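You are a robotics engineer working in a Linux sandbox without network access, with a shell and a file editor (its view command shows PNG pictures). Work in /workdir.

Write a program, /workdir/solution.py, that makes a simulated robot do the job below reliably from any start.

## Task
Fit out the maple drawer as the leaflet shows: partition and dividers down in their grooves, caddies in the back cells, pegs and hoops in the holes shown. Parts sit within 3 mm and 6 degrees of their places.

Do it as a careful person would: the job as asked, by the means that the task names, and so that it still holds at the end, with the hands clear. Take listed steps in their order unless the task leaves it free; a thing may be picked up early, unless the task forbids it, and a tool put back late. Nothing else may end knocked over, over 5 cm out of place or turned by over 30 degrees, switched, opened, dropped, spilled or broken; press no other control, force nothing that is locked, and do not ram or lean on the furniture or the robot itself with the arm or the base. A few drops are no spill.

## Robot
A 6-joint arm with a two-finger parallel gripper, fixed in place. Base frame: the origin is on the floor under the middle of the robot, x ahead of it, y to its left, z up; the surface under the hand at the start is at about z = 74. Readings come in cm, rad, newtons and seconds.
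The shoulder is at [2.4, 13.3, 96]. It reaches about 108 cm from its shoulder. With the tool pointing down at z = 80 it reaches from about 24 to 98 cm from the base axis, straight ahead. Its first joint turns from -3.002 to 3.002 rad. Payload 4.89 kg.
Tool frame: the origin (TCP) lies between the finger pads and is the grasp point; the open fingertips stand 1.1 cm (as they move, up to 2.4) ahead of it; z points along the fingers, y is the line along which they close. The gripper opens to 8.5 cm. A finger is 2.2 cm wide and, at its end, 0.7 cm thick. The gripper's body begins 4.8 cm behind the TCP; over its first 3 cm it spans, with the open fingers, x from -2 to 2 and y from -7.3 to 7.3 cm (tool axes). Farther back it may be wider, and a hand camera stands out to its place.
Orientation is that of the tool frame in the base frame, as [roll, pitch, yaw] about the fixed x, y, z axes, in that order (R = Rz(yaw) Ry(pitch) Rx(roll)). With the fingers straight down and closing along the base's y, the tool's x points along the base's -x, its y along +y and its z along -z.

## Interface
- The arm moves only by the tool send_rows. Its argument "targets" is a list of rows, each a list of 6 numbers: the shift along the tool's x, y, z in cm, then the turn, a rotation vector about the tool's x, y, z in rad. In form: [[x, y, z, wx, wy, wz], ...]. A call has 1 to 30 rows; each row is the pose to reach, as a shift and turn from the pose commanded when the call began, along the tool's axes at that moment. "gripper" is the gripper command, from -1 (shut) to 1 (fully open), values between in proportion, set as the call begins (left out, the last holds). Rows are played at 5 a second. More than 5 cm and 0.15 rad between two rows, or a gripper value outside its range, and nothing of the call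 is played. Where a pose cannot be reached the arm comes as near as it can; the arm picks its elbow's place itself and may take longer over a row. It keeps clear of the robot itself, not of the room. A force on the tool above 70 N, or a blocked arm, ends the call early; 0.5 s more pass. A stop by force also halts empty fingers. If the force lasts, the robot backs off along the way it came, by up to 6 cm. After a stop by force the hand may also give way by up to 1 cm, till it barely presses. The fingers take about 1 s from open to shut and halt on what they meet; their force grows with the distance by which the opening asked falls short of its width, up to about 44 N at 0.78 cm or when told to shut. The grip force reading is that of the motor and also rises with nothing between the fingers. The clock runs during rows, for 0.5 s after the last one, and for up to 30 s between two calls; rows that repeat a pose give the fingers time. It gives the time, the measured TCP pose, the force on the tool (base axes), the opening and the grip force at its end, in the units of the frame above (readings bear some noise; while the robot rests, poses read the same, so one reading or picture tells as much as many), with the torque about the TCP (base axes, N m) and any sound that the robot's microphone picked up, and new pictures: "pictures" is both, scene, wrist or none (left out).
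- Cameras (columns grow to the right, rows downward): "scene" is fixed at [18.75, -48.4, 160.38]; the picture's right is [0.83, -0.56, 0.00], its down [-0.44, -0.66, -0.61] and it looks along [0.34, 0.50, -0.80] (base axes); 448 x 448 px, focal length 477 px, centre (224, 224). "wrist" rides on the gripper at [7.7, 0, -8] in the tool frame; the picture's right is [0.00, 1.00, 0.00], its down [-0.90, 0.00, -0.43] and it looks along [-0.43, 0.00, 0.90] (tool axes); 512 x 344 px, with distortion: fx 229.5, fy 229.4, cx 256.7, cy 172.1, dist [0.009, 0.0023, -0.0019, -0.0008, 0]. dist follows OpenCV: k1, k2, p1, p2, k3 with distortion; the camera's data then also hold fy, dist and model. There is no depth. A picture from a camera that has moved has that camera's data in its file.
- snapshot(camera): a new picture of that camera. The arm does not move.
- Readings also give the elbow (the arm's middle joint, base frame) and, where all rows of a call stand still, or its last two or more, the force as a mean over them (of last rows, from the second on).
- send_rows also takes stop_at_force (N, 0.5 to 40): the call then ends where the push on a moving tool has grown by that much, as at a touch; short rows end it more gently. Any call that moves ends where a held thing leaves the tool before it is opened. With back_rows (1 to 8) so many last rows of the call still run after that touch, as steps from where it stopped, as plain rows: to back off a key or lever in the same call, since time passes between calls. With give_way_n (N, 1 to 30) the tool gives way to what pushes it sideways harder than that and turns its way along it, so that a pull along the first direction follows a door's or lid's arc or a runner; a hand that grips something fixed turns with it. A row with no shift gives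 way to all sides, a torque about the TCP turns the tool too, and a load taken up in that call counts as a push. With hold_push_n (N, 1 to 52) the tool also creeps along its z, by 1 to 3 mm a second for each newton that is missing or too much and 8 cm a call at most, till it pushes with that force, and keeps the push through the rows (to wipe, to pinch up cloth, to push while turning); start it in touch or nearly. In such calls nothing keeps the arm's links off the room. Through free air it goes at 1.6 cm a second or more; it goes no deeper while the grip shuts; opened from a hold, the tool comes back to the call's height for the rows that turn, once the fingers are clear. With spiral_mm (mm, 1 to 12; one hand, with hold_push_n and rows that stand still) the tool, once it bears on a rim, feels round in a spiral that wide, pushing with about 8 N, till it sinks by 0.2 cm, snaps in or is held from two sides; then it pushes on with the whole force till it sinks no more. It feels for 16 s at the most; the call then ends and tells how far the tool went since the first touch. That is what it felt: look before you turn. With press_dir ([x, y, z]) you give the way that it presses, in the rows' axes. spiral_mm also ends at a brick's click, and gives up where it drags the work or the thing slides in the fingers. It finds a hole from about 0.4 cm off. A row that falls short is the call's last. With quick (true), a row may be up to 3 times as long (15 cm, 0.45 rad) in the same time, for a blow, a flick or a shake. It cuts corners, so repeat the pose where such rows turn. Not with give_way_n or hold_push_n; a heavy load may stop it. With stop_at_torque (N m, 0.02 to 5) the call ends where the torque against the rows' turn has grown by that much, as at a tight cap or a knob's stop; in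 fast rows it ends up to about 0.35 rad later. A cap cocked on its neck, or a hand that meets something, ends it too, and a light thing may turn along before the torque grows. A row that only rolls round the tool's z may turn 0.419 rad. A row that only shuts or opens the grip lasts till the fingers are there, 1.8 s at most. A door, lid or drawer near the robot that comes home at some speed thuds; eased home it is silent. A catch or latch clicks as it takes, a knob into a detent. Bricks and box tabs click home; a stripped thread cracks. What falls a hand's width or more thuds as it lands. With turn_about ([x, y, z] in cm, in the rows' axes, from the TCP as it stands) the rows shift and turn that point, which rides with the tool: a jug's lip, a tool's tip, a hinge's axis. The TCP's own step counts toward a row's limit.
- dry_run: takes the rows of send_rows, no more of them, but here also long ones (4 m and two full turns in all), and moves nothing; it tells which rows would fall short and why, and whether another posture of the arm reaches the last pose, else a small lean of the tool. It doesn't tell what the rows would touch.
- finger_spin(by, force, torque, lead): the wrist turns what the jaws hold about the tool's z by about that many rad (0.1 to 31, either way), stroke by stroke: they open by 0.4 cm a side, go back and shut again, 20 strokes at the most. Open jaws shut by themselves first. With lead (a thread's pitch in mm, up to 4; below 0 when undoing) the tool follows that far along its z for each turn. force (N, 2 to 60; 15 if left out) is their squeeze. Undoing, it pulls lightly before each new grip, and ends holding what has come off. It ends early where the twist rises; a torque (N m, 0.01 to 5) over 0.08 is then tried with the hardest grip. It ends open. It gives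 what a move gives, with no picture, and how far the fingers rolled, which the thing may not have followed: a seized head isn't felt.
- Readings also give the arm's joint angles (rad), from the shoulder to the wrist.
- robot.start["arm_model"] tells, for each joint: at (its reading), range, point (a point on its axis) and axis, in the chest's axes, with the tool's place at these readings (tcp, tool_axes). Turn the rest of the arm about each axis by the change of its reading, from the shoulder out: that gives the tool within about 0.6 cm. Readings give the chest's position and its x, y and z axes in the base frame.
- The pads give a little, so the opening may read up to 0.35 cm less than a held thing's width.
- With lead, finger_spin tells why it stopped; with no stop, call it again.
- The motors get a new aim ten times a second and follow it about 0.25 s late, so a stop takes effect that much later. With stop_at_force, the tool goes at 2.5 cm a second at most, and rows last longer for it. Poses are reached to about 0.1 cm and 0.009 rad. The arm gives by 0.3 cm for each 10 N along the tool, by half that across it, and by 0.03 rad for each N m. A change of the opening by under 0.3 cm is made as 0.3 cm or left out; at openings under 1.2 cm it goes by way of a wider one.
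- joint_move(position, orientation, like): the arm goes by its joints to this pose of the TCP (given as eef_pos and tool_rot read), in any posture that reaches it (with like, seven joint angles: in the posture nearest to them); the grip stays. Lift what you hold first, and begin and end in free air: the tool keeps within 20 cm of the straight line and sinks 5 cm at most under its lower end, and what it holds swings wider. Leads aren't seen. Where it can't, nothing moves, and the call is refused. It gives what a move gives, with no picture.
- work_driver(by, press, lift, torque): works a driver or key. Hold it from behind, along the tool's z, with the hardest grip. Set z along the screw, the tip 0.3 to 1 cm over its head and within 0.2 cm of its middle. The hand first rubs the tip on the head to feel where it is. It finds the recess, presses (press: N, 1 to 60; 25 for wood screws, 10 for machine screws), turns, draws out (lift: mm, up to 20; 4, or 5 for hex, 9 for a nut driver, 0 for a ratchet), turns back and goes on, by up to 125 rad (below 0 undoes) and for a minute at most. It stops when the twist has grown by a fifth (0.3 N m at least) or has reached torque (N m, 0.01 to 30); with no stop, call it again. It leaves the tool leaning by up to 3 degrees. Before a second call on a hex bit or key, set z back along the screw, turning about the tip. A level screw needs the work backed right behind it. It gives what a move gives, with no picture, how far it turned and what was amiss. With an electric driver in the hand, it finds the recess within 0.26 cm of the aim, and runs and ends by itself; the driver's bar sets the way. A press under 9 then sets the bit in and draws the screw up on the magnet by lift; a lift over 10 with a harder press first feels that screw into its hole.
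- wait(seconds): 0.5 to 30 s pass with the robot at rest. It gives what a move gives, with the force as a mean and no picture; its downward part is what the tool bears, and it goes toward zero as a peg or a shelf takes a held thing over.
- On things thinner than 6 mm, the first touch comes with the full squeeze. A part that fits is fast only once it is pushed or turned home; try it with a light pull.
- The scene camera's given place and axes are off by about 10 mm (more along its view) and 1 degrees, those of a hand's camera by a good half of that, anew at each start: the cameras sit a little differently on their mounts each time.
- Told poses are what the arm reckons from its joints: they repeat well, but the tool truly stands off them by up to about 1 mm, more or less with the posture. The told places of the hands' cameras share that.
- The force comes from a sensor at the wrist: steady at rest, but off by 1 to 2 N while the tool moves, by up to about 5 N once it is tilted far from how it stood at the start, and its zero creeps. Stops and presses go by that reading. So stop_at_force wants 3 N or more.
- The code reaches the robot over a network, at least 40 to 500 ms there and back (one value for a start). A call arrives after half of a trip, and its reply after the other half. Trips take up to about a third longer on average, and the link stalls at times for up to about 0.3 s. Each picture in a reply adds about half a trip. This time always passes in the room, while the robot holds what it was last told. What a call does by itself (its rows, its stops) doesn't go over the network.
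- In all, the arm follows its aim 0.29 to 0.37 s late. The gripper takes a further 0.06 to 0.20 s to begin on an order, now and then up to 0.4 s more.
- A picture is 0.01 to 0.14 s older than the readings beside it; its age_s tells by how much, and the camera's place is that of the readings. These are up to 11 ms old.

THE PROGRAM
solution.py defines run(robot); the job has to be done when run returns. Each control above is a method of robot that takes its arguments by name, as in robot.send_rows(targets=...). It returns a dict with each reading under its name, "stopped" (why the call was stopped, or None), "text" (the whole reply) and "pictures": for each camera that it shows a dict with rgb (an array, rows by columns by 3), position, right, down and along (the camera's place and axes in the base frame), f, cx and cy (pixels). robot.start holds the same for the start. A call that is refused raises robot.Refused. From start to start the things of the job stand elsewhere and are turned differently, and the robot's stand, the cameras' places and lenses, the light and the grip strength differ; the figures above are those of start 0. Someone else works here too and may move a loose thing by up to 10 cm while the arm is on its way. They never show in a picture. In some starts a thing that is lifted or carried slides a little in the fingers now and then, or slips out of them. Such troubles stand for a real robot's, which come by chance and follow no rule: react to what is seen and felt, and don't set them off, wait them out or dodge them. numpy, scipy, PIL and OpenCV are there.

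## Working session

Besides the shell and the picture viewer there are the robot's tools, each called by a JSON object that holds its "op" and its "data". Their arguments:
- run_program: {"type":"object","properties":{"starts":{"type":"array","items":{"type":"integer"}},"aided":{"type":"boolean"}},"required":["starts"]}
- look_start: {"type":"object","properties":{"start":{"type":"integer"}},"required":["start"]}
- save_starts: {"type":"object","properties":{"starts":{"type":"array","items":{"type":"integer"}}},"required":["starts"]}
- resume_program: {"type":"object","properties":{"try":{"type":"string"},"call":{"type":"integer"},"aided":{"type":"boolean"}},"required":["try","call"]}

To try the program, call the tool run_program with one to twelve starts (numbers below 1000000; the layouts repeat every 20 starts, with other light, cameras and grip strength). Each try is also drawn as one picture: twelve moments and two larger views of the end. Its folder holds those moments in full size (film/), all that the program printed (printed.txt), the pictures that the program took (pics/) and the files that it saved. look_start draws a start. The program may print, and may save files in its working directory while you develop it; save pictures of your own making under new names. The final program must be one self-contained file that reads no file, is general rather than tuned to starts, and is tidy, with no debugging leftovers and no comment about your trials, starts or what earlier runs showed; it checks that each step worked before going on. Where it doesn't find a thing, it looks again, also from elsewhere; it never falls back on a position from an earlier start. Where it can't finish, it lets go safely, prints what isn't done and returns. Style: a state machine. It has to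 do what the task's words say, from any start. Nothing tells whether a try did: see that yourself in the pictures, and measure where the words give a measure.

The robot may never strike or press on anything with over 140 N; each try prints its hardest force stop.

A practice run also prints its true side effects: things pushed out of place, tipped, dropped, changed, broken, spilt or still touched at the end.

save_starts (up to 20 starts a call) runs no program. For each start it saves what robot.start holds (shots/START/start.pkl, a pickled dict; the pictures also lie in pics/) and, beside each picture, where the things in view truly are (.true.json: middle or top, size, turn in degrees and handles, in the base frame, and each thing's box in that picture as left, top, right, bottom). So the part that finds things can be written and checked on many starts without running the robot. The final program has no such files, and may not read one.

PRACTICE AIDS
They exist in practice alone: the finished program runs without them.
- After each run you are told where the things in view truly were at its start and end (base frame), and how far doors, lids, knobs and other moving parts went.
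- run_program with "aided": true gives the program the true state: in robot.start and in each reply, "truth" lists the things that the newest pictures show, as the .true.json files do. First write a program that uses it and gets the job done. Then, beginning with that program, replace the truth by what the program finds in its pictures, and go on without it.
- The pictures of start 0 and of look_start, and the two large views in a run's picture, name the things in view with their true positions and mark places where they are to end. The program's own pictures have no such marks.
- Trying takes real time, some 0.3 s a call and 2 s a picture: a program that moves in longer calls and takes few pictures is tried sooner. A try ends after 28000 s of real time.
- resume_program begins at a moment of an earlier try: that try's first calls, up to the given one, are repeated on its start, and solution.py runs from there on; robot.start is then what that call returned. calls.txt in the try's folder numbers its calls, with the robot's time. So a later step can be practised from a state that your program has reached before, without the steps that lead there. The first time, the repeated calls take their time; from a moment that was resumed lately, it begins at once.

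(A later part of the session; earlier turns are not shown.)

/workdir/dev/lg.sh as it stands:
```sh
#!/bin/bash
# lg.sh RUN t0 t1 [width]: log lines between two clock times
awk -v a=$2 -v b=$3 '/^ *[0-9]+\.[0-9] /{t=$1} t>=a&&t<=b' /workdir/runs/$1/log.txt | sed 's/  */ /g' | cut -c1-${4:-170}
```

View /workdir/dev/t.png

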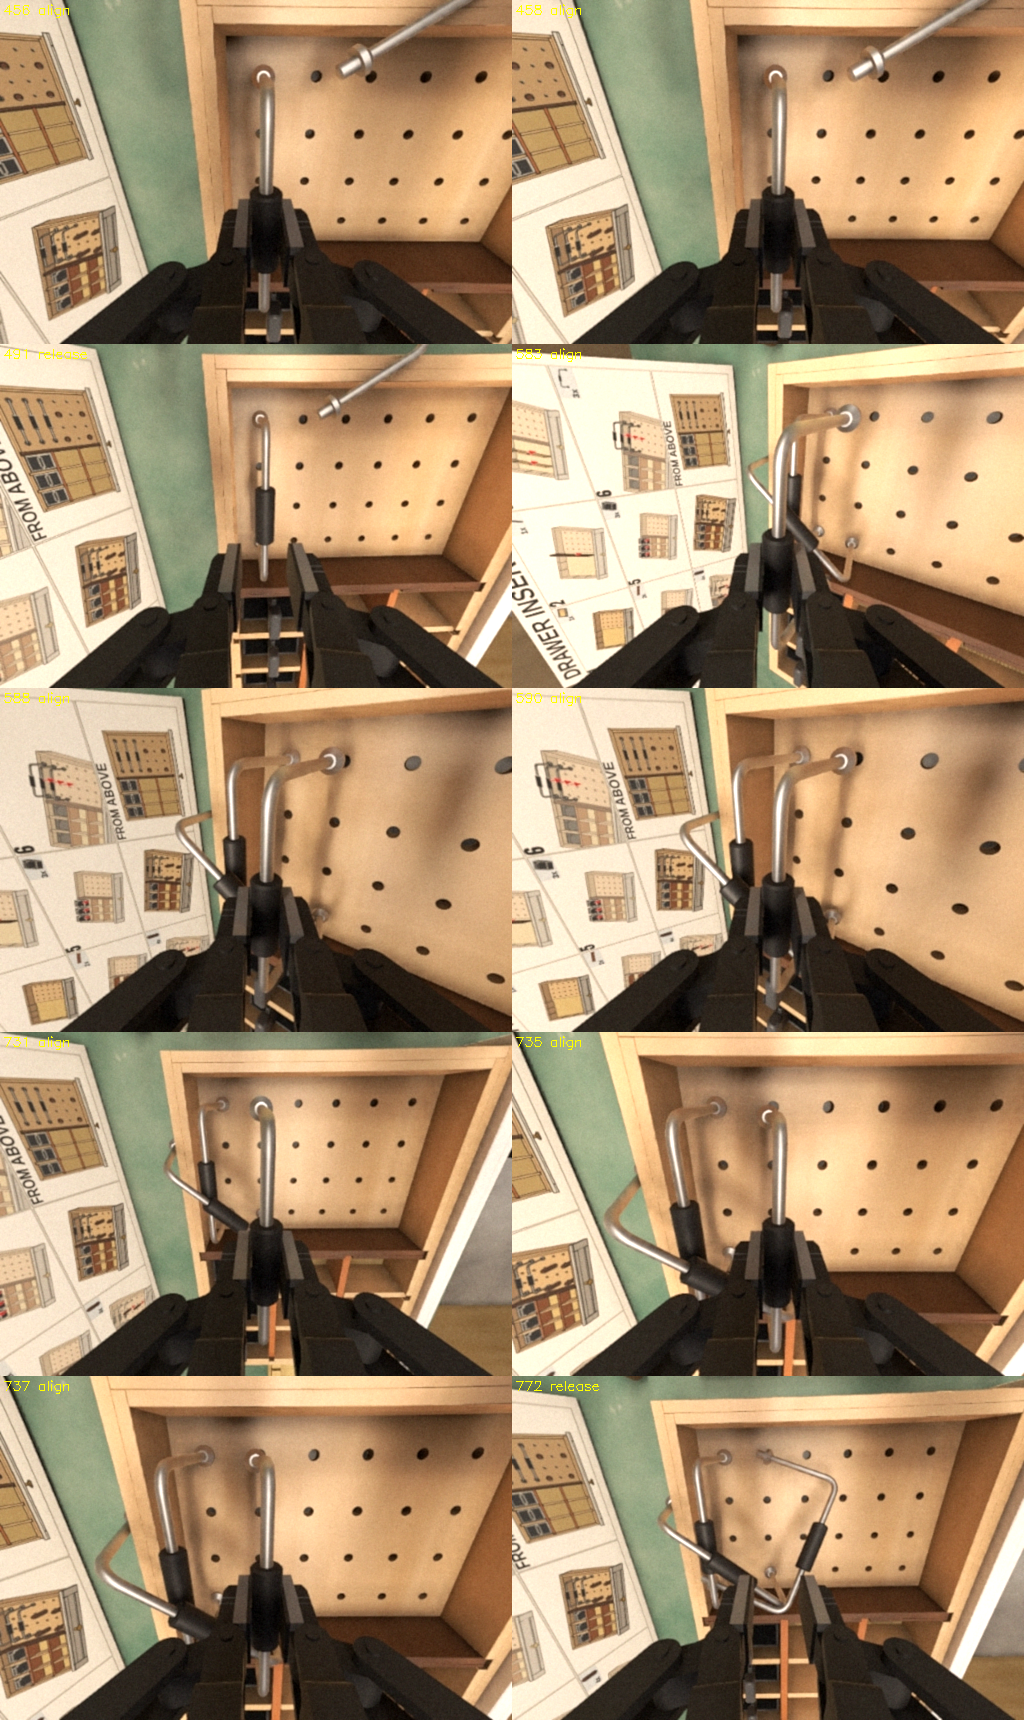

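```bash
cd /workdir; dev/lg.sh 021_start143 770 1120 150 | grep -v "sits\| or sup\|track board\|track leaflet\|drawer edges\|^ track hoop\|^ track caddy\|^ off\|centre\|^ chose 0$" | cut -c1-150 | head -70; echo =======; dev/lg.sh 021_start147 440 1140 150 | grep -v "sits\| or sup\|track board\|track leaflet\|drawer edges\|^ track peg\|^ track caddy\|^ off\|centre\|^ chose 0$\|^ searched" | cut -c1-150 | head -130
```

```text
 775.1 carry peg [74.36 -4.62 81.69] w 2.0
 DROPPED peg [54.54 5.72 94.47] 10 9
 LOSE [54.54 5.72 94.47] None None
 782.9 search peg [54.54 5.72 94.47] w 0.0
 find peg False
 find peg False
 800.6 choose peg [62.54 6.15 98.97] w 0.0
 800.6 search peg [62.54 6.15 98.97] w 0.0
 824.5 choose peg [59.46 2.75 93.44] w 0.0
 824.5 search peg [59.46 2.75 93.44] w 0.0
 track peg sup 0.87 col 0.90 n 228 step [-0. 0.02 0. ] 0.001 err [-0.06 -0.03 -0.08]
 track peg sup 0.83 col 0.93 n 280 step [-0.03 -0.03 -0.01] 0.000 err [-0.09 -0.03 -0.08]
 track peg sup 0.81 col 0.90 n 460 step [-0.04 0.02 -0.01] 0.001 err [-0.02 -0.01 -0.11]
 find peg False 0.38,0.60/52.3
 find peg True 0.42,0.68/3.3*
 864.8 choose peg [ 50.44 57.07 108.06] w 0.0
 chose 1 [78.08 -9.41 77.59] [0. 0. 1.] True [ 50.81 -36.03 77.62] [ 0. -0. 1.] True [ 40.14 -35.43 77.62] [0. 0. 1.] True
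 864.8 approach peg [ 50.44 57.07 108.06] w 0.0
 plan cost 0.47 grip [0. 0. 0.25] lean 0.00 open 3.9699999999999998 roll -0.27
 track peg sup 0.87 col 0.87 n 95 step [ 0.07 0.04 -0. ] 0.000 err [ 0.05 0.03 -0.11]
 884.1 grasp peg [78.05 -9.39 88.23] w 4.0
 at pick [-0. -0.02 0.06 0.52 0.26 2.35] 
 track peg sup 0.76 col 0.52 n 90 step [0.02 0.01 0. ] 0.001 err [ 0.06 0.04 -0.11]
 closed 2.0 step [-0.02 -0.01 0.06 0. 0. 0. ]
 889.9 carry peg [78.14 -9.35 81.77] w 2.0
 895.5 align peg [54.56 5.72 94.62] w 2.0
 held peg *0.54 [-0.01 0.04 -0. -0.24] 0.54 [ 0.01 0.04 -0.01 -0.47] 0.53 [-0.1 0.04 0.09 -0.06] err [-0.07 0.06 -0.16]
 held peg *0.48 [-0.01 0.01 -0.01 -0.59] 0.56 [-0.1 0. 0.01 0.4 ] 0.56 [-0.11 -0. 0.06 0.14] err [-0.05 0.04 -0.19]
 899.1 insert peg [54.59 5.69 85.18] w 2.0
 down -0.07 [0.03 0.03] [-0.1 0. 1.1] [0.02, -0.01, 0.0] stopped in row 6: the force on the tool changed by
 902.4 release peg [54.59 5.7 83.05] w 2.0
 905.9 choose peg [54.55 5.7 90.59] w 2.96
 905.9 search peg [54.55 5.7 90.59] w 2.96
 find peg False
 find peg False
 924.1 choose peg [ 51.67 16.24 101.28] w 2.96
 924.1 search peg [ 51.67 16.24 101.28] w 2.96
 find peg False
 find peg False
 find peg True 0.67,0.61/0.1* 0.54,0.65/0.9*
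 948.0 choose peg [49.22 12.32 95.73] w 2.96
 chose 1 [47.55 13.09 76.13] [-1. 0. 0.03] False
 chose 2 [47.55 13.09 76.13] [-1. 0. 0.03] False
 chose 3 [47.55 13.09 76.13] [-1. 0. 0.03] False
 chose 4 [47.55 13.09 76.13] [-1. 0. 0.03] False
 chose 5 [47.55 13.09 76.13] [-1. 0. 0.03] False
 chose 6 [47.55 13.09 76.13] [-1. 0. 0.03] False
 chose 1 [ 50.81 -36.03 77.62] [ 0. -0. 1.] True [ 40.14 -35.43 77.62] [0. 0. 1.] True
 948.0 approach peg [49.22 12.32 95.73] w 2.96
 plan cost 0.49 grip [0. 0. 0.25] lean 0.00 open 3.9699999999999998 roll 1.95
 track peg sup 0.84 col 0.94 n 95 step [ 0.04 0.01 -0. ] 0.000 err [-0.06 -0.02 -0.08]
 989.1 approach peg [ 50.86 -36.02 88.18] w 3.97
 plan cost 0.36 grip [0. 0. 0.25] lean 0.00 open 3.9699999999999998 roll 1.16
 track peg sup 0.84 col 0.97 n 95 step [ 0.03 -0.03 -0. ] 0.001 err [-0.03 -0.05 -0.08]
 992.6 approach peg [ 50.86 -36.01 88.19] w 3.97
 plan cost 0.28 grip [0. 0. 0.25] lean 0.00 open 3.9699999999999998 roll 0.64
 track peg sup 0.83 col 0.94 n 94 step [ 0.02 0.05 -0. ] 0.000 err [-0.01 -0.01 -0.08]
 995.6 grasp peg [ 50.87 -36.01 88.19] w 3.97
 at pick [-0.01 -0.02 0.01 0.46 -0.95 2.14] 
 track peg sup 0.84 col 0.92 n 90 step [-0.01 -0.01 -0.01] 0.001 err [-0.02 -0.02 -0.09]
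 closed 2.0 step [-0.01 -0.02 0.02 0. -0. 0. ]
1001.8 carry peg [ 50.9 -35.98 81.76] w 2.0
1007.2 align peg [54.58 -2.92 93.53] w 2.0
 held peg *0.74 [-0.01 0.02 -0. -0.75] 0.74 [-0.07 0.02 0.01 -0.2 ] 0.75 [-0.13 0.02 0.13 0.34] err [-0.01 0.01 -0.11]
 held peg *0.68 [-0. 0. 0. -0.58] 0.68 [-0.06 -0. 0.01 0.3 ] 0.69 [-0.12 -0. 0.14 0.37] err [-0.04 -0. -0.17]
1010.8 insert peg [54.63 -2.92 85.17] w 2.0
 down -0.04 [ 0.04 -0.04] [-0.3 -0.6 0.4] [0.08, -0.07, 0.01] stopped in row 6: the force on the tool changed by
1013.9 release peg [54.62 -2.91 83.04] w 2.0
1017.5 choose peg [54.57 -2.88 90.58] w 2.96
 chose 1 [47.55 13.09 76.13] [-1. 0. 0.03] False
=======
 441.0 carry hoop [ 66.12 -24.06 83.8 ] w 1.43
 DROPPED hoop [ 68.59 -16.08 95.21] 1 6
 LOSE [ 68.59 -16.08 95.21] None None
 448.4 search hoop [ 68.59 -16.08 95.21] w 0.0
 track hoop sup 0.28 col -1.00 n 843 step [ 0.51 0.04 -0. ] 0.004 err [-0.54 0. -0.06]
 track hoop sup 0.60 col 0.97 n 868 step [ 0.02 -0.03 -0. ] 0.003 err [ 0.06 -0.05 -0.05]
 find hoop False 0.38,0.98/1.0
 find hoop False 0.37,0.95/1.0
 find hoop True 0.68,0.90/0.1* 0.68,0.90/0.1* 0.64,0.96/0.1*
 find hoop True 0.64,0.96/0.1*
 469.2 choose hoop [ 67.9 -25.19 98.97] w 0.0
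 chose 1 [ 64.39 -18.14 76.09] [ 0.12 -0.98 0.14] False [ 72.16 -24.05 79.1 ] [0. 0.27 0.96] True [ 76.06 -24.05 79.05] [ 0. -0. 1.] True
 469.2 approach hoop [ 67.9 -25.19 98.97] w 0.0
 plan cost 3.26 grip [0. 0.3 0.98] lean 0.03 open 2.5300000000000002 roll -2.11
 track hoop sup 0.61 col 0.89 n 235 step [-0.02 0.01 0.03] 0.005 err [ 0.04 -0.05 0.03]
 484.1 grasp hoop [ 72.94 -24.07 90.19] w 2.47
 at pick [ 0. 0.05 1.4 1.87 1.21 -3.58] stopped in row 6: the force on the tool changed by as much a
 track hoop sup 0.54 col -0.14 n 200 step [ 0. -0.02 -0.02] 0.004 err [ 0.04 -0.05 0.01]
 LOSE [ 72.9 -24.07 91.57] None None
 491.6 search hoop [ 72.9 -24.07 91.57] w 2.47
 track hoop sup 0.66 col 0.96 n 946 step [-0.02 -0.02 -0. ] 0.001 err [ 0.04 -0.07 -0.06]
 track hoop sup 0.65 col 0.88 n 986 step [-0.01 0.02 -0.01] 0.013 err [ 0.08 -0.01 -0.07]
 find hoop False 0.40,0.94/1.0
 find hoop False 0.40,0.96/1.0
 find hoop True 0.66,0.95/0.1* 0.65,0.95/0.1*
 510.9 choose hoop [ 76.31 -22.81 101.01] w 2.47
 chose 1 [ 64.38 -18.11 76.03] [ 0.12 -0.98 0.15] False [ 72.12 -24.05 79.15] [0. 0.26 0.97] True [ 76.04 -24.07 79.04] [ 0. -0. 1.] True
 510.9 approach hoop [ 76.31 -22.81 101.01] w 2.47
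 plan cost 3.18 grip [0. 0.3 0.98] lean 0.03 open 2.5300000000000002 roll 1.03
 track hoop sup 0.56 col 0.92 n 239 step [ 0. 0.01 -0.04] 0.004 err [ 0.02 -0.04 0.01]
 525.6 grasp hoop [ 72.78 -24.09 90.21] w 2.47
 at pick [-0.04 -0.11 1.4 5.46 -1.35 1.33] stopped in row 6: the force on the tool changed by as much a
 track hoop sup 0.49 col 0.85 n 200 step [ 0. 0.01 -0.01] 0.002 err [ 0.02 -0.04 -0. ]
 LOSE [ 72.78 -24.03 91.49] None None
 533.1 search hoop [ 72.78 -24.03 91.49] w 2.47
 track hoop sup 0.66 col 0.94 n 946 step [-0. 0.01 0. ] 0.001 err [ 0.04 -0.07 -0.05]
 track hoop sup 0.64 col 0.86 n 986 step [-0.01 -0.01 0. ] 0.002 err [ 0.07 -0.02 -0.07]
 find hoop False 0.39,0.95/1.0
 find hoop False 0.38,0.95/1.0
 find hoop True 0.63,0.88/0.1* 0.47,0.90/1.4*
 554.0 choose hoop [ 72.95 -28.37 101.05] w 2.47
 chose 1 [ 64.37 -18.12 76.03] [ 0.12 -0.98 0.15] False [ 72.13 -24.04 79.14] [-0. -0.26 0.96] True [ 76.04 -24.07 79.05] [ 0. -0. 1.] True
 554.0 approach hoop [ 72.95 -28.37 101.05] w 2.47
 plan cost 7.39 grip [ 6.45 -1.09 -1.3 ] lean 0.43 open 2.6 roll 2.47
 track hoop sup 0.55 col 0.98 n 223 step [-0. -0.01 -0.03] 0.002 err [ 0.02 -0.05 0.01]
 576.3 grasp hoop [ 68.95 -30.49 87.65] w 2.47
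 at pick [ 0.04 -0.04 0.01 -0.09 1.87 1.08] 
 track hoop sup 0.54 col 0.98 n 116 step [-0.01 -0.02 -0.03] 0.004 err [ 0.01 -0.06 -0.01]
 closed 0.6 step [ 0.02 -0.02 0.05 0. 0. 0. ]
 584.8 carry hoop [ 71.66 -30.52 81.69] w 0.6
 589.8 align hoop [72.4 -6.56 91.75] w 0.6
 held hoop *0.50 [-0.04 0.04 0.06 -8.38] 0.40 [ 0.33 0.09 0.04 -0.54] 0.58 [-0.16 -0.15 0.25 -0.91] 0.61 [-0.19 -0.13 0.3 96.33] err [-0.01 -0.06 -0.1
 held hoop *0.51 [ 0.07 -0. -0.1 -11.03] 0.25 [ 0.36 0.05 0.05 -0.28] 0.54 [-0.88 -0.1 0.9 0.47] 0.58 [ 0.03 -0.01 0.01 89.53] err [-0.02 -0.04 -0.12]
 held hoop *0.53 [ 0.03 -0. 0.03 13.93] 0.50 [ 0.35 0.15 0.04 -0.01] 0.53 [-0.91 -0.09 0.91 0.31] 0.60 [-1.33 -0.04 1.35 25.68] err [ 0.06 -0.06 -0.11
 597.9 insert hoop [72.38 -6.47 84.19] w 0.6
 down -0.09 [-0.02 -0.01] [-0.2 1.1 2.1] [-0.11, 0.17, -0.11] stopped in row 6: the force on the tool changed by
 602.6 release hoop [72.29 -6.47 82.09] w 0.6
 607.0 choose hoop [67.36 -6.44 87.73] w 1.61
 chose 1 [ 64.37 -18.12 76.03] [ 0.12 -0.98 0.15] True [ 76.04 -24.07 79.05] [ 0. -0. 1.] True
 607.0 approach hoop [67.36 -6.44 87.73] w 1.61
 plan cost 10.34 grip [ 6.45 -1.76 -1.05] lean 0.58 open 2.6 roll 2.49
 track hoop sup 0.53 col -0.11 n 221 step [-0. -0.01 0. ] 0.004 err [ 0.06 -0.02 -0.07]
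 612.9 grasp hoop [ 71.88 -21.07 84.36] w 2.6
 at pick [ 0.05 0.02 0.02 -0.46 3.89 -3.26] 
 track hoop sup 0.42 col -0.89 n 127 step [-0.01 -0.01 -0. ] 0.002 err [ 0.06 -0.02 -0.08]
 closed 0.6 step [ 0.04 0.02 0.03 0. 0. -0. ]
 621.2 carry hoop [ 68.92 -22.87 79.17] w 0.6
 627.9 align hoop [67.57 -6.55 92.27] w 0.6
 held hoop *0.54 [-0.1 -0.01 0.26 11.72] 0.36 [ 0.35 0.19 0.02 -0.43] 0.46 [-0.37 -0.14 0.28 0.18] 0.61 [-0.15 -0.07 0.37 11.77] err [ 0.13 0. -0.17]
 held hoop *0.59 [-0.05 -0.05 0.08 14.1 ] 0.33 [ 0.33 0.1 0.04 -0.21] 0.56 [-0.14 -0.19 0.22 0.33] 0.56 [-0.09 -0.09 0.14 9.18] err [ 0.22 0.01 -0.16]
 held hoop *0.58 [-0.03 -0. 0.06 -4.19] 0.39 [-0.26 -0.07 0.03 0.45] 0.61 [-0.12 -0.09 0.19 -0.76] 0.57 [ -0.08 0.01 0.08 169.36] err [ 0.22 0.04 -0.1
 636.1 insert hoop [67.45 -6.58 85.03] w 0.6
 down 0.64 [ 0.04 -0.02] [0. 1.3 2.3] [-0.08, 0.13, -0.16] stopped in row 4: the force on the tool changed by
 down 0.59 [0.01 0.06] [0.4 1.3 1.1] [-0.12, 0.19, -0.17] stopped in row 3: the force on the tool changed by
 down 0.14 [ 0.03 -0.05] [-0.2 1.2 1. ] [-0.1, 0.11, -0.15] stopped in row 3: the force on the tool changed by
 665.4 release hoop [67.42 -6.69 83.12] w 0.6
 LOSE [61.74 -6.8 88.02] None None
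 669.7 search hoop [61.74 -6.8 88.02] w 1.61
 track hoop sup 0.69 col 0.93 n 401 step [ 0.02 0.01 -0.01] 0.003 err [ 0.06 -0.06 -0.06]
 find hoop False 0.31,0.31/19.4
 find hoop True 0.63,0.76/0.2* 0.63,0.72/0.1*
 691.6 choose hoop [ 71.69 -4.01 101.95] w 1.61
 chose 0 [69.71 1.3 77.11] [-0. -1. -0.04] True
 691.6 approach hoop [ 71.69 -4.01 101.95] w 1.61
 plan cost 0.43 grip [0. 0. 1.02] lean 0.00 open 3.4299999999999997 roll -1.77
 track hoop sup 0.56 col 0.89 n 162 step [-0.01 0.09 -0. ] 0.016 err [ 0.04 -0.02 -0.03]
 706.1 grasp hoop [73.55 -0.05 90.99] w 3.41
 at pick [-0.02 -0.02 0.01 0.61 0.12 1.94] 
 track hoop sup 0.61 col -0.33 n 144 step [0.01 0.03 0.01] 0.005 err [ 0.07 0. -0.02]
 closed 1.43 step [-0.05 -0.02 -0. 0. 0. -0. ]
 714.1 carry hoop [73.52 -0.04 84.51] w 1.43
 719.0 align hoop [ 70.98 -24.11 93.78] w 1.43
 held hoop 0.45 [-0.01 0. -0. -0.28] 0.54 [-0.06 -0. 0. 1.17] *0.56 [-0.03 0.01 0.22 -0.09] err [ 0. -0.02 -0.16]
 held hoop *0.61 [ 0. -0.04 -0. 0.36] 0.63 [ 0.03 -0.04 -0.01 -0.71] 0.61 [ 0. -0.04 0.02 0.58] err [-0.01 0.03 -0.14]
 held hoop *0.60 [ 0. -0.01 -0. 0.03] 0.60 [ 0.02 -0. -0.01 -0.8 ] 0.61 [-0.01 -0.01 0.03 0.52] err [ 0.04 0.03 -0.14]
 726.3 insert hoop [ 71.03 -24.13 86.1 ] w 1.43
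 down 0.75 [0.08 0.03] [-0.4 -0.6 -0.4] [-0.08, -0.09, -0.01] stopped in row 4: the force on the tool changed by
 down -0.18 [0.01 0.08] [-0.9 1.3 4.4] [-0.23, -0.08, -0.04] 
 735.7 release hoop [ 71.07 -24.01 83.8 ] w 1.4
 track hoop sup 0.67 col 0.98 n 147 step [ 0.03 -0.04 -0. ] 0.008 err [-0.02 -0.07 -0.06]
 740.7 choose hoop [ 71. -24.11 91.04] w 2.31
 chose 1 [69.71 1.3 77.11] [-0. -1. -0.04] False
 chose 2 [69.71 1.3 77.11] [-0. -1. -0.04] True
 740.7 approach hoop [ 71. -24.11 91.04] w 2.31
 plan cost 6.25 grip [ 6.45 -1.84 -4.93] lean 0.29 open 2.6 roll -0.63
 track hoop sup 0.59 col 0.95 n 214 step [ 0.02 -0.03 0.02] 0.027 err [ 0.13 -0.03 0.02]
 756.5 approach hoop [72.89 -4.28 85.27] w 2.6
 plan cost 5.64 grip [ 6.45 -1.9 -3. ] lean 0.01 open 1.7000000000000002 roll -0.69
 track hoop sup 0.57 col 0.96 n 246 step [ 0.01 -0. -0.02] 0.002 err [ 0.14 -0.04 0.02]
 760.3 choose hoop [73.11 -4.22 85.47] w 1.72
 chose 1 [69.74 1.26 77.02] [ 0. -1. -0.01] False
 chose 2 [69.74 1.26 77.02] [ 0. -1. -0.01] False
 chose 3 [69.74 1.26 77.02] [ 0. -1. -0.01] False
 chose 4 [69.74 1.26 77.02] [ 0. -1. -0.01] False
 chose 5 [69.74 1.26 77.02] [ 0. -1. -0.01] False
 chose 6 [69.74 1.26 77.02] [ 0. -1. -0.01] False
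 chose 1 [ 71.08 -24.07 79.04] [-0. -0. 1.] True [ 76.06 -24.06 79.04] [ 0. -0. 1.] True
 760.3 approach hoop [73.11 -4.22 85.47] w 1.72
 plan cost 0.65 grip [0. 0. 1.02] lean 0.00 open 3.4299999999999997 roll 1.01
 track hoop sup 0.67 col 0.92 n 158 step [ 0.04 -0.01 0. ] 0.013 err [ 0.01 -0.08 -0.05]
 770.2 grasp hoop [ 71.11 -24.12 90.23] w 3.41
 at pick [ 0.06 0.04 0. -0.22 -4.12 3.38] 
 track hoop sup 0.65 col 0.61 n 144 step [-0.02 -0.04 0.01] 0.010 err [ 0.01 -0.12 -0.05]
 closed 1.43 step [ 0.02 0.01 -0. -0. -0. -0.01]
 778.0 carry hoop [ 71.09 -24.15 83.79] w 1.43
 782.9 align hoop [73.57 -0.08 93.75] w 1.4
 held hoop 0.58 [-0.01 0.01 0. -1.45] 0.43 [ 0.13 0.01 -0.01 0.05] *0.69 [-0.04 0. 0.16 -0.33] err [ 0.11 -0.09 -0.12]
 held hoop *0.57 [0.01 0.03 0. 2.19] 0.61 [ 0.08 0.03 -0. -1.71] 0.52 [0.04 0.03 0.11 1.07] err [ 0.11 -0.12 -0.13]
 787.4 insert hoop [73.55 -0.1 86.75] w 1.4
 down 0.68 [0.02 0.01] [0. 0.8 0.2] [-0.1, -0.06, -0.02] stopped in row 5: the force on the tool changed by
```

```bash
cd /workdir; cat src/b_arm.py; sed -n 1,400p src/f_search.py
```

```text
# ------------------------------------------------------------------------------ the arm

JAW_WIDTHS = [0.0, 0.84, 1.71, 3.04, 4.25, 6.45, 8.53]
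JAW_ORDERS = [-1.0, -0.8, -0.6, -0.3, 0.0, 0.5, 1.0]
CAMERA_ON_TOOL = np.array([7.7, 0.0, -8.0])
WRIST_TO_TCP, WRIST_LINK, SIDE_OFFSET, ARM_SPAN = 24.2, 10.0, 13.4, 81.6
ROLL_LIMIT = 3.05


def tip_reach(width):
    """How far the fingertips stand ahead of the TCP at this opening."""
    return 2.4 - 1.3 * (width / 8.5) ** 2.2


def tool_pose(reply):
    return Frame(reply["eef_pos"], Rotation.from_euler("xyz", reply["tool_rot"]).as_matrix())


class Arm:
    """Moves the tool through poses given in the base frame."""

    def __init__(self, robot):
        self.robot = robot
        self.shoulder = np.add(robot.start["chest position"], robot.start["arm_model"]["point"][0])
        self.read(robot.start)
        self.aim = self.pose

    def read(self, reply):
        self.reply = reply
        self.pose = tool_pose(reply)
        self.force = np.array(reply.get("mean force", reply["wrist_force"]), float)
        self.width = reply["width"]
        self.stopped = bool(reply["stopped"]) or any("out of reach" in key for key in reply)

    def links(self, pose):
        """The wrist's middle, and the directions of its short link and of its offset to the side."""
        wrist = pose.p - WRIST_TO_TCP * pose.R[:, 2]
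        x, y, _ = wrist - self.shoulder
        heading = np.arctan2(y, x) - np.arcsin(SIDE_OFFSET / max(np.hypot(x, y), 14.0))
        side = np.array([-np.sin(heading), np.cos(heading), 0.0])
        return wrist, unit(cross(side, pose.R[:, 2])), side

    def wrist_points(self, pose):
        wrist, link, side = self.links(pose)
        return wrist + np.cumsum([0 * link, WRIST_LINK * link, -SIDE_OFFSET * side], 0)

    def posture(self, pose):
        """The first joint's angle, the last joint's angle and the reach to spare at a pose."""
        wrist, link, side = self.links(pose)
        roll = np.arctan2(cross(link, pose.R[:, 0]) @ pose.R[:, 2], link @ pose.R[:, 0])
        span = norm(wrist + WRIST_LINK * link - SIDE_OFFSET * side - self.shoulder)
        return np.arctan2(-side[0], side[1]), roll, min(ARM_SPAN - span, span - 17.0)

    def reaches(self, pose, spare):
        _, roll, reach = self.posture(pose)
        return reach > spare and abs(roll) < ROLL_LIMIT - 0.1 * min(spare, 0.7)

    def drawn_in(self, pose):
        """The pose, moved toward the shoulder as far as it takes to reach it."""
        inward = unit((self.shoulder - pose.p) * [1, 1, 0])
        poses = (pose.shifted(inward * way) for way in range(30))
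        return next((other for other in poses if self.posture(other)[2] > 0.7), pose)

    def split(self, pose):
        """A pose as position, lean and a yaw counted the way the last joint can turn."""
        lean = unit(cross(-UP, pose.R[:, 2])) * angle(-UP, pose.R[:, 2])
        yaw = Frame(R=turn(-lean) @ pose.R @ DOWN).yaw
        heading, roll, _ = self.posture(pose)
        return np.r_[pose.p, lean, heading - roll + wrap(yaw - heading + roll)]

    def between(self, start, end, stride, swing):
        a, b = self.split(start), self.split(end)
        count = max(norm(b[:3] - a[:3]) / stride, (norm(b[3:6] - a[3:6]) + abs(b[6] - a[6])) / swing)
        count = max(1, int(np.ceil(count)))
        steps = [a + (b - a) * (k + 1) / count for k in range(count)]
        return [Frame(s[:3], turn(s[3:6]) @ spin(s[6]) @ DOWN) for s in steps]

    def play(self, poses, **options):
        """Send one call. Rows count from the robot's own aim, which is followed by where the tool comes to rest."""
        rows = [[float(value) for value in self.aim.step_to(pose)] for pose in poses]
        self.read(self.robot.send_rows(targets=rows, **options))
        self.aim = self.pose if self.stopped or "hold_push_n" in options else poses[-1]
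        if rows[-2:-1] == rows[-1:]:
            self.aim = self.aim.nudged(0.3 * self.aim.step_to(self.pose))
        return not self.stopped

    def move(self, *waypoints, stride=4.5, swing=0.13, rest=1, width=None, **options):
        """Go through the waypoints on straight lines; False if the arm was stopped on the way."""
        poses, start = [], self.aim
        for waypoint in waypoints:
            poses += self.between(start, waypoint, stride, swing)
            start = waypoint
        poses += [start] * rest
        if width is not None:
            options["gripper"] = float(np.interp(width, JAW_WIDTHS, JAW_ORDERS))
        while poses:
            count = 1
            while count < min(30, len(poses)) and norm(self.aim.step_to(poses[count])[3:]) < 2.0:
                count += 1
            batch, poses = poses[:count], poses[count:]
            if not self.play(batch, **options):
                return False
        return True

    def feel(self, pose, force=5.0):
        """Go slowly toward a pose; False if something was touched first."""
        return self.move(pose, stride=0.5, stop_at_force=force)

    def jaws(self, width):
        return self.move(rest=3, width=width)

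    def turned_as(self, pose, tolerances):
        return bool((np.abs(turn_vector(pose.R @ self.pose.R.T)) < tolerances).all())

    def settle(self, pose, tolerances):
        """Go to a pose till the tool's turn is right. The motors ignore tiny turns, so it swings in anew each time."""
        self.move(pose, stride=2.5, rest=2)
        for _ in range(3):
            if not self.stopped and not self.turned_as(pose, tolerances):
                self.move(pose @ Frame(R=turn(RANDOM.normal(size=3) * 0.012)), pose, rest=2)
        return not self.stopped


# ------------------------------------------------------------------------------ finding things

TABLE_COLOUR = (0, 0, 0), (0.05, 0.045, 0.3)
QUARTER_TURNS = [turn(np.pi / 2 * np.array(steps)) for steps in
                 ((0, 0, 0), (1, 0, 0), (-1, 0, 0), (0, 1, 0), (0, -1, 0), (2, 0, 0))]
HALF_TURNS = [np.eye(3)] + [turn(np.pi * axis) for axis in np.eye(3)[::-1]]


class Clues:
    """What one picture holds beyond the known things: how far it sees, and where its other edges are."""

    def __init__(self, view, things):
        self.view, self.camera = view, view.camera
        screen, eye = sum((shape.solid.placed(pose) for shape, pose in things), Solid()), view.camera.p
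        pixels = np.stack(np.meshgrid(*[np.arange(1.5, side, 4) for side in view.size]), -1)
        depth = 100 * screen.first_hit(eye, eye + 100 * view.rays(pixels).reshape(-1, 3))
        self.depth = cv2.resize(depth.reshape(pixels.shape[:2]), view.size, interpolation=cv2.INTER_NEAREST) * view.free
        known = np.zeros_like(view.free)
        for shape, pose in things:
            _, pixels, normals = seen_outline(view, shape, pose, screen)
            for step in range(-4, 5):
                known[self.cells(pixels + step * normals[:, ::-1] * [1, -1])] = 1
        fresh = view.free > cv2.dilate(known, np.ones((3, 3), np.uint8))
        self.edge_gaps = np.array([self.gaps_to_edges(slant, fresh) for slant in np.arange(8) * np.pi / 8])

    def cells(self, pixels):
        columns, rows = np.moveaxis(np.clip(pixels + 0.5, 0, self.view.size - 1).astype(np.int32), -1, 0)
        return rows, columns

    def gaps_to_edges(self, slant, fresh):
        """Each pixel's distance, in quarter pixels, to an edge that runs at this angle."""
        normal = np.float32([-np.sin(slant), np.cos(slant)])
        crossing, strength = edge_strength(self.view, self.view.slopes, *normal)
        sides = [cv2.warpAffine(crossing, np.c_[np.eye(2), side * normal], self.view.size) for side in (-1, 1)]
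        strength = strength * fresh * (crossing >= np.maximum(*sides))
        gaps = [cv2.distanceTransform(np.uint8(strength < least), cv2.DIST_L2, 3) + extra
                for least, extra in ((0.03, 0), (0.012, 1))]
        return np.uint8(np.minimum(4 * np.minimum(*gaps), 255))

    def locate(self, points):
        """The pixels of points, their depths, and whether they would be seen."""
        local = (points - np.float32(self.camera.p)) @ np.float32(self.camera.R)
        depth = np.maximum(local[..., 2], 1)
        pixels = self.view.distort(local[..., :2] / depth[..., None]) * np.float32(self.view.focal)
        cells = self.cells(pixels + np.float32(self.view.centre))
        return local, cells, (depth > 3) & (depth < self.depth[cells] + 0.3)

    def colour_votes(self, likeness, points):
        _, cells, seen = self.locate(points)
        return likeness[cells] * seen

    def edge_votes(self, points, directions, slack):
        local, cells, seen = self.locate(points)
        way = directions @ np.float32(self.camera.R)
        way = way[..., :2] * local[..., 2:] - local[..., :2] * way[..., 2:]
        sector = np.int32(np.arctan2(way[..., 1], way[..., 0]) * (8 / np.pi) + 8.5) % 8
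        reach = 4 * (1.2 + slack * self.view.focal[0] / np.maximum(local[..., 2], 3))
        return (np.maximum(1 - self.edge_gaps[(sector, *cells)] / reach, 0) - 0.3) * seen


def likeness(view, colour, pixels=None):
    """Per pixel, from -1 to 1: how like it is to a colour, given as mean and spread beside the table's."""
    mean, spread = np.float32(colour)
    colours = view.colours if pixels is None else sample(view.colours, pixels)
    return np.clip(1.3 - (((colours - view.lens.green - mean) / spread) ** 2).sum(-1) / 5, -1, 1)


def colour_share(views, kind, pose, screen):
    """From -1 to 1: how well the pictures have a kind's colour where a thing of that kind would be."""
    points, votes = pose(kind.shape.probes[0]), []
    for view in views:
        pixels = view.project(points)
        seen = view.shows(pixels) & (screen.first_hit(view.camera.p, points) >= 1)
        votes += list(likeness(view, kind.colour, pixels[seen & (view.camera.local(points)[:, 2] > 3)]))
    return sum(votes) / max(len(votes), 1)


class Search:
    """Looks for things of one kind in several pictures, by scoring and improving many guessed poses."""

    def __init__(self, clues, kind, fallen=False):
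        self.clues, self.kind, self.shape, self.fallen = clues, kind, kind.shape, fallen
        likes = [np.float16(likeness(clue.view, kind.colour)) for clue in clues]
        self.news = [np.where((clue.depth < 100) & (like > 0), 0.5 * like, like) for clue, like in zip(clues, likes)]
        inner, edge, self.directions = map(np.float32, self.shape.probes)
        self.inner, self.edge = inner - np.float32(self.shape.pivot), edge - np.float32(self.shape.pivot)

    def scores(self, pivots, axes, slack):
        total = np.zeros(len(pivots))
        for batch in np.array_split(np.arange(len(pivots)), 1 + len(pivots) // 3000):
            back, place = np.float32(axes[batch]).transpose(0, 2, 1), np.float32(pivots[batch, None])
            inner, edge, directions = self.inner @ back + place, self.edge @ back + place, self.directions @ back
            total[batch] = np.minimum(edge[..., 2].min(1) - TABLE_Z + slack, 0)
            for clue, colour in zip(self.clues, self.news):
                votes = clue.colour_votes(colour, inner)
                near = votes.any(1)
                total[batch[near]] += (votes[near].mean(1, dtype=float)
                                       + 2 * clue.edge_votes(edge[near], directions[near], slack).mean(1))
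        return total

    def guesses(self, cloud, count):
        """Poses that put the shape on those points of the cloud where the pictures agree on its colour."""
        votes = sum(clue.colour_votes(colour, cloud) for clue, colour in zip(self.clues, self.news))
        chance = np.clip(np.float64(votes) - 0.5, 1e-3, 2) ** 2
        seeds = cloud[RANDOM.choice(len(cloud), count, p=chance / chance.sum())]
        stances = np.array(QUARTER_TURNS if self.fallen else [axes for axes, _ in self.kind.stances])
        stance = RANDOM.integers(len(stances), size=count)
        tilts = RANDOM.normal(size=(count, 3)) * RANDOM.choice([0.03, 0.2, 0.6], (count, 1)) * self.fallen
        axes = (Rotation.from_rotvec(RANDOM.uniform(-np.pi, np.pi, (count, 1)) * UP)
                * Rotation.from_rotvec(tilts)).as_matrix() @ stances[stance]
        pivots = seeds - np.einsum("nij,nj->ni", axes, RANDOM.choice(self.inner, count))
        if not self.fallen:
            pivots[:, 2] = np.array([TABLE_Z + rise + self.shape.lying(turned)(self.shape.pivot)[2]
                                      for turned, rise in self.kind.stances])[stance]
        return pivots, axes

    def improved(self, pivots, axes, slack, brood=12):
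        """Each pose, or the best of some slightly different ones."""
        steps = RANDOM.normal(size=(len(pivots), brood, 6)) * slack * (np.arange(brood) / brood)[:, None]
        steps[..., 3:] /= self.shape.radii if self.fallen else max(self.shape.size) / 3
        steps *= 1 if self.fallen else [1, 1, 0, 0, 0, 1]
        turns = Rotation.from_rotvec(steps[..., 3:].reshape(-1, 3)).as_matrix().reshape(-1, brood, 3, 3)
        pivots, axes = pivots[:, None] + steps[..., :3], axes[:, None] @ turns if self.fallen else turns @ axes[:, None]
        scores = self.scores(pivots.reshape(-1, 3), axes.reshape(-1, 3, 3), slack).reshape(-1, brood)
        best = np.arange(len(scores)), scores.argmax(1)
        return pivots[best], axes[best], scores[best]

    def distinct(self, pivots, axes, scores, count):
        """The best poses that differ from each other."""
        spans, kept = axes.transpose(0, 2, 1) * self.shape.size[:, None] / 2, []
        for index in np.argsort(-scores)[:20 * count]:
            swings = np.minimum(norm(spans[kept] - spans[index]), norm(spans[kept] + spans[index])).max(1)
            if len(kept) < count and np.maximum(norm(pivots[kept] - pivots[index]), swings).min(initial=99) > 1.4:
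                kept.append(index)
        return pivots[kept], axes[kept]

    def candidates(self, cloud):
        pivots, axes = self.guesses(np.float32(cloud), 30000 if self.fallen else 14000)
        pivots, axes = self.distinct(pivots, axes, self.scores(pivots, axes, 1.3), 200)
        for slack, count in ((1.3, 150), (1.0, 100), (0.7, 60), (0.5, 30), (0.3, 20), (0.2, 12)):
            for _ in range(4 if self.fallen else 2):
                pivots, axes, scores = self.improved(pivots, axes, slack)
            pivots, axes = self.distinct(pivots, axes, scores, count)
        return [Frame(pivot - turned @ self.shape.pivot, turned) for pivot, turned in zip(pivots, axes)]


class Table:
    """The green table top, as a grid of points."""

    def __init__(self, views):
        self.points = np.stack(np.meshgrid(np.arange(0.0, 140), np.arange(-90.0, 90), [TABLE_Z]), -1)[:, :, 0]
        votes = 0
        for view in views:
            pixels = view.project(self.points)
            votes = votes + likeness(view, TABLE_COLOUR, pixels) * view.shows(pixels)
        self.top = ndimage.binary_opening(votes > 0.7, np.ones((4, 4)))
        self.low, self.high = self.points[self.top, :2].min(0), self.points[self.top, :2].max(0)

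    def holds(self, points, margin=3):
        """Whether points are over the table; the margin allows for parts of it that glare or are hidden."""
        return ((points[..., :2] > self.low - margin) & (points[..., :2] < self.high + margin)).all(-1)

    def cloud(self, around, reach):
        """Random points in the space just over the table and within reach; only those near a point if given."""
        low, high = self.low, self.high
        if around is not None:
            low, high = around[:2] - 20, around[:2] + 20
        points = RANDOM.uniform((*low, TABLE_Z + 0.3), (*high, TABLE_Z + 10), (100000, 3))
        inside = self.holds(points) & (norm(points[:, :2]) < reach)
        return points[inside] if inside.any() else points

    def add(self, things):
        """Count as top what these things hide of it. What is left out then is its edge and things of no concern."""
        skin = np.concatenate([pose(shape.skin)[:, :2] for shape, pose in things])
        hidden = cKDTree(skin).query(self.points[..., :2])[0] < 4
        self.top = ndimage.binary_closing(self.top | hidden, iterations=3) & self.holds(self.points, 0)

    def room(self, points):
        """How far the top reaches around each point."""
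        return sample(np.float32(ndimage.distance_transform_edt(self.top)), points[:, :2] - self.points[0, 0, :2])
```

```bash
cd /workdir; sed -n 95,210p src/b2_shapes.py; cat dev/w.py dev/devlog.py dev/tail.py; ls runs/021_start147 | head
```

```text
            axis, middle = unit(end - start), (start + end) / 2
            first, second = across(axis)
            spokes = [first * np.cos(a) + second * np.sin(a) for a in np.arange(20) * np.pi / 10]
            slabs.append([[*axis, axis @ middle, norm(end - start) / 2]]
                         + [[*n, n @ middle, 0.97 * radius] for n in spokes[:10:2]])
            for centre, out in ((start, -axis), (end, axis)):
                edges += [[centre + radius * n, cross(axis, n), n, out] for n in spokes if radius > 0.5]
            skin += [p + radius * n for p in spaced(start, end, max(0.6, radius))
                     for n in spokes[::2 if radius > 0.5 else 5]]
            self.rods.append((spaced(start, end, gap, 0.2), axis, radius))
        self.solid = Solid(slabs)
        point, along, first, second = np.array(edges).transpose(1, 0, 2)
        sharp = ((self.solid.distance(point + 0.06 * (first - second)) > 0)
                 & (self.solid.distance(point + 0.06 * (second - first)) > 0))
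        self.edges = point[sharp], along[sharp]
        self.skin = np.array(skin)
        self.middle, self.size = (self.skin.min(0) + self.skin.max(0)) / 2, np.ptp(self.skin, axis=0)
        self.foot, self.pivot = self.middle - self.size[2] / 2 * UP, np.array(pivot or self.middle)
        self.radii = norm(self.size * (1 - np.eye(3))) / 3

    def turned(self, axes):
        """The pose that turns the shape about its pivot."""
        return Frame(self.pivot - axes @ self.pivot, axes)

    def lying(self, axes):
        """The pose with these axes that has the shape's middle over the origin and its lowest point at zero."""
        return Frame(-axes @ self.middle - ((self.skin - self.middle) @ axes[2]).min() * UP, axes)

    def probes(self):
        """A few points deeper in the shape than its core, and a few on its edges and wires with their directions."""
        random = np.random.default_rng(0)
        cloud = self.middle + self.size * random.uniform(-0.5, 0.5, (6000, 3))
        wires = [(line, np.tile(axis, (len(line), 1))) for line, axis, radius in self.rods if radius < 0.5]
        points, directions = map(np.concatenate, zip(self.edges, *wires))
        chosen = scattered(points, 40)
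        inner = cloud[self.solid.distance(cloud) < -self.core]
        return inner[scattered(inner, 20)], points[chosen], directions[chosen]

    def outline(self, eye):
        """Points on the edges and contours seen from the eye, and their directions."""
        points, directions = [self.edges[0]], [self.edges[1]]
        for line, axis, radius in self.rods:
            ray = cross(axis, cross(eye - line[0], axis))
            lean = min(radius / max(norm(ray), 1e-6), 1.0)
            for side in (-1, 1):
                points.append(line + radius * (side * np.sqrt(1 - lean ** 2) * cross(axis, unit(ray))
                                               + lean * unit(ray)))
                directions.append(np.tile(axis, (len(line), 1)))
        points, directions = np.concatenate(points), np.concatenate(directions)
        seen = self.solid.first_hit(eye, points) >= 1
        return points[seen], directions[seen]


def blocks(xs, ys, zs):
    """Boxes for all combinations of the spans (from, to, from, to, ...) along the three axes."""
    spans = [list(zip(cuts[::2], cuts[1::2])) for cuts in (xs, ys, zs)]
    return [tuple(zip(*box)) for box in itertools.product(*spans)]


def mirrored(*cuts):
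    return [-cut for cut in cuts[::-1]] + list(cuts)


def strut(start, end, half_x, half_width):
    """A box between two points (y, z) of the tool's closing plane."""
    (y0, z0), (y1, z1) = start, end
    pose = Frame([0, y0, z0], turn([np.arctan2(z1 - z0, y1 - y0), 0, 0]))
    return (-half_x, -0.3, -half_width), (half_x, np.hypot(y1 - y0, z1 - z0) + 0.3, half_width), pose


@functools.lru_cache(None)
def hand_shape(width):
    """The gripper, the camera and the wrist in the tool frame."""
    tip, half = tip_reach(width), width / 2
    boxes = [((7.0, -1.8, -12.0), (10.4, 1.8, -8.0)), ((3.0, -0.9, -13.5), (8.0, 0.9, -10.0)),
             ((-5.9, -2.0, -12.0), (-3.0, 2.0, -7.4)), ((-2.0, -3.7, -8.0), (2.0, 3.7, -4.8))]
    for side in (-1, 1):
        joint, knuckle = (side * (half + 2.5), tip - 5.1), (side * (5.5 + 0.085 * width), -6.3 - 0.28 * width)
        boxes += [((-1.1, side * half, tip - 3.8), (1.1, side * (half + 0.72), tip)),
                  strut((side * (half + 0.7), tip - 2.7), joint, 1.1, 0.55), strut(joint, knuckle, 1.4, 0.65),
                  strut((side * (half + 0.8), tip - 4.4), (side * 1.3, -7.7), 2.0, 0.7)]
    return Shape(boxes, [((0, 0, -7.3), (0, 0, -19), 4.0), ((0, 0, -19), (0, 0, -29), 5.0)], gap=9.0)


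# Each part's frame has its origin in the middle of its top or handle, z up.
PARTITION = Shape(blocks(mirrored(13), (-0.6, 0.2), (-6, 0)) + blocks(mirrored(3.93, 4.87, 13), (0.2, 0.6), (-6, 0)))
LONG_DIVIDER = Shape(blocks(mirrored(13), mirrored(0.4), (-5.6, -2.8))
                     + blocks(mirrored(3.93, 4.87, 13), mirrored(0.4), (-2.8, 0)))
CROSS_DIVIDER = Shape(blocks(mirrored(9.8), mirrored(0.4), (-2.8, 0))
                      + blocks(mirrored(2.73, 3.67, 9.8), mirrored(0.4), (-5.6, -2.8)))
CADDY = Shape(blocks(mirrored(2.63), mirrored(3.38, 3.63), (-7.4, -3.6))
              + blocks(mirrored(2.38, 2.63), mirrored(3.63), (-7.4, -3.6))
              + blocks(mirrored(2.63), mirrored(3.63), (-7.4, -7.1))
              + blocks(mirrored(2.35), mirrored(0.2), (-7.2, -1.75))
              + blocks(mirrored(1.7), mirrored(0.53), (-1.75, -0.05)), gap=0.35, core=0.06)
HOOP = Shape(rods=[((-2.2, 0, 0), (2.2, 0, 0), 0.73)] + [
    ((s * a[0], 0, a[1]), (s * b[0], 0, b[1]), radius) for s in (-1, 1) for a, b, radius in (
        ((2.2, 0), (5.2, 0), 0.23), ((5.2, 0), (6.08, -0.37), 0.23), ((6.08, -0.37), (6.45, -1.25), 0.23),
        ((6.45, -1.25), (6.45, -6.97), 0.23), ((6.45, -6.97), (6.45, -7.22), 0.76),
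        ((6.45, -7.22), (6.45, -8.12), 0.25))], gap=0.35, core=0.35, pivot=(0, 0, 0))
PEG = Shape(rods=[((0, 0, -0.25), (0, 0, -0.85), 0.8), ((0, 0, -0.65), (0, 0, -6.56), 0.98),
                  ((0, 0, -6.56), (0, 0, -7.5), 0.3)], gap=0.3, core=0.35, pivot=(0, 0, -3.4))

RIM = 5.08
DRAWER = Shape(blocks(mirrored(13.21), (-8.96, 29.75), (-2.2, -1)) + blocks(mirrored(12.51), (-8.96, 8.98), (-1, 0))
               + blocks(mirrored(14.01), (-10.45, -8.96, 29.75, 30.54), (-2.2, RIM))
               + blocks(mirrored(13.21, 14.01), (-8.96, 29.75), (-2.2, RIM))
               + blocks(mirrored(12.51, 13.21), (-8.96, 9.01, 10.28, 16.06, 16.94, 22.46, 23.34, 29.07), (-1, RIM))
               + blocks(mirrored(3.96, 4.83, 13.21), (29.07, 29.75), (-1, RIM))
               + blocks((-15.82, -14.01), (-11.39, 31.49), (-2.2, 6.22)), gap=0.8)
HOLES = np.array([(4.0 * (row - 2.5), 4.3 * (column - 1.5), 0) for row in range(6) for column in range(4)])
RACK = Shape(blocks(mirrored(8.5), mirrored(10.4), (0, 0.8))
             + blocks(mirrored(6.1, 7.9), mirrored(0.57, 3.63, 4.77, 7.83, 8.97, 10.4), (0.8, 2.3)), gap=0.8)
HOOP_BOARD = Shape(blocks(mirrored(9.8), mirrored(9.8), (0, 1.5)), gap=0.8)
LEAFLET = Shape([((0, -21, 0), (0.2, 21, 30.3), Frame(R=turn([0, np.pi / 6, 0])))], gap=1.5, core=0.04)
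from vw import *
import pickle,lib,time
class R: pass
def wrld(run):
    f=f'/workdir/dev/cache/{run}.pkl'; K=list(STOCK); os.makedirs('/workdir/dev/cache',exist_ok=True)
    if not os.path.exists(f):
        Vs,D=views(run); V=[v for v in Vs if v.tag in ('survey','calib')]; W=World(); W.lens=V[0].lens; W.drawer=D; W.table=Table(V); W.update(V[:9])
        st=dict(load(run)[0][2]); st.pop('pictures',None)
        pickle.dump(([(K.index(p.kind),p.pose.p,p.pose.R) for p in W.parts],D.p,D.R,W.table.__dict__,st,W.lens.__dict__),open(f,'wb')); views.cache_clear()
    ps,p,R_,tb,st,ln=pickle.load(open(f,'rb')); W=World(); W.drawer=Frame(p,R_); W.table=Table.__new__(Table); W.table.__dict__=tb; W.lens.__dict__=ln
    W.parts=[Part(K[k],Frame(p,R_)) for k,p,R_ in ps]; W.find_rack(); W.table.add(W.things()); r=R(); r.start=st
    return W,Planner(Arm(r),W)
RUNS={s%20:'019_start%d'%s for s in range(124,136)}
def fill(W,n):
    for slot in SLOTS[:n]:
        if slot in [p.slot for p in W.parts if p.slot is slot]: continue
        part=min([p for p in W.parts if p.kind is slot.kind and not p.slot],key=lambda p:norm(p.middle-W.drawer.p)); part.pose=W.goals(slot)[0]; part.slot=slot
def top(W,extra=(),name='/workdir/dev/t.png',sc=6):
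    im=np.full((145*sc,110*sc,3),255,np.uint8); P=lambda p:(int((p[0]-20)*sc),int((80-p[1])*sc))
    for q in W.table.points[W.table.top]: cv2.circle(im,P(q),sc//2,(220,245,220),-1)
    for k,(sh,po) in enumerate(W.things()+list(extra)):
        for q in po(sh.skin): cv2.circle(im,P(q),1,(0,0,255) if k>=len(W.things()) else (int(np.clip((q[2]-74)*25,0,255)),0,0),-1)
    for x in range(20,130,10): cv2.putText(im,str(x),(P((x,0))[0],12),0,.4,(0,0,0))
    for y in range(-60,80,10): cv2.putText(im,str(y),(0,P((0,y))[1]),0,.4,(0,0,0))
    if name: cv2.imwrite(name,im)
    return im
if __name__=='__main__':
    lib.LOG=open('/dev/null','w')
    for run in sys.argv[1:]:
        t=time.time(); W,P=wrld(run); print(run,len(W.parts),W.drawer.p,'%.2f'%W.drawer.yaw,'%.0f'%(time.time()-t),flush=True)


# ---- development only
np.set_printoptions(precision=2, suppress=True, linewidth=250)
LOG = None
TRUTH = {}
def log(*a):
    global LOG
    LOG = LOG or open("log.txt", "w")
    print(*a, file=LOG, flush=True)
def nm(part):
    return {PARTITIONS: "partition", LONGS: "long", CROSSES: "cross", CADDIES: "caddy", HOOPS: "hoop", PEGS: "peg", FIXTURES[0]: "leaflet", FIXTURES[1]: "board"}[part.kind]
def set_truth(reply):
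    T = reply.get("truth", [])
    T = T["things"] if isinstance(T, dict) else T
    for t in T:
        TRUTH[(t["name"], tuple(t["centre"]))] = reply["clock"]
def terr(part, pose):
    p = pose(part.shape.middle)
    c = [(np.array(k[1]), t) for k, t in TRUTH.items() if nm(part) in k[0]]
    return p - min(c, key=lambda e: norm(e[0] - p) - 0.01 * e[1])[0] if c else np.zeros(3)


# ---- development only
import pickle, time, traceback
class Recorder:
    def __init__(s, robot):
        s._r = robot; s.start = robot.start; s.Refused = robot.Refused; s.tag = ""; s.n = -1
        s.k = 0; s.f = open("calls0.pks", "wb"); s.put("start", {}, robot.start)
    def put(s, name, kw, r):
        if s.f.tell() > 3e7: s.k += 1; s.f = open("calls%d.pks" % s.k, "wb")
        s.n += 1; pickle.dump((name, kw, r, s.tag), s.f); s.f.flush()
    def __getattr__(s, name):
        f = getattr(s._r, name)
        def call(**kw):
            try:
                r = f(**kw)
            except Exception as e:
                s.put(name, kw, {"refused": str(e)}); raise
            s.put(name, kw, r); return r
        return call
_run = run
def run(robot):
    try:
        _run(Recorder(robot))
    except Exception:
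        print(traceback.format_exc()[-900:])
calls.txt
calls0.pks
calls1.pks
calls2.pks
calls3.pks
calls4.pks
calls5.pks
film
film.png
log.txt
```

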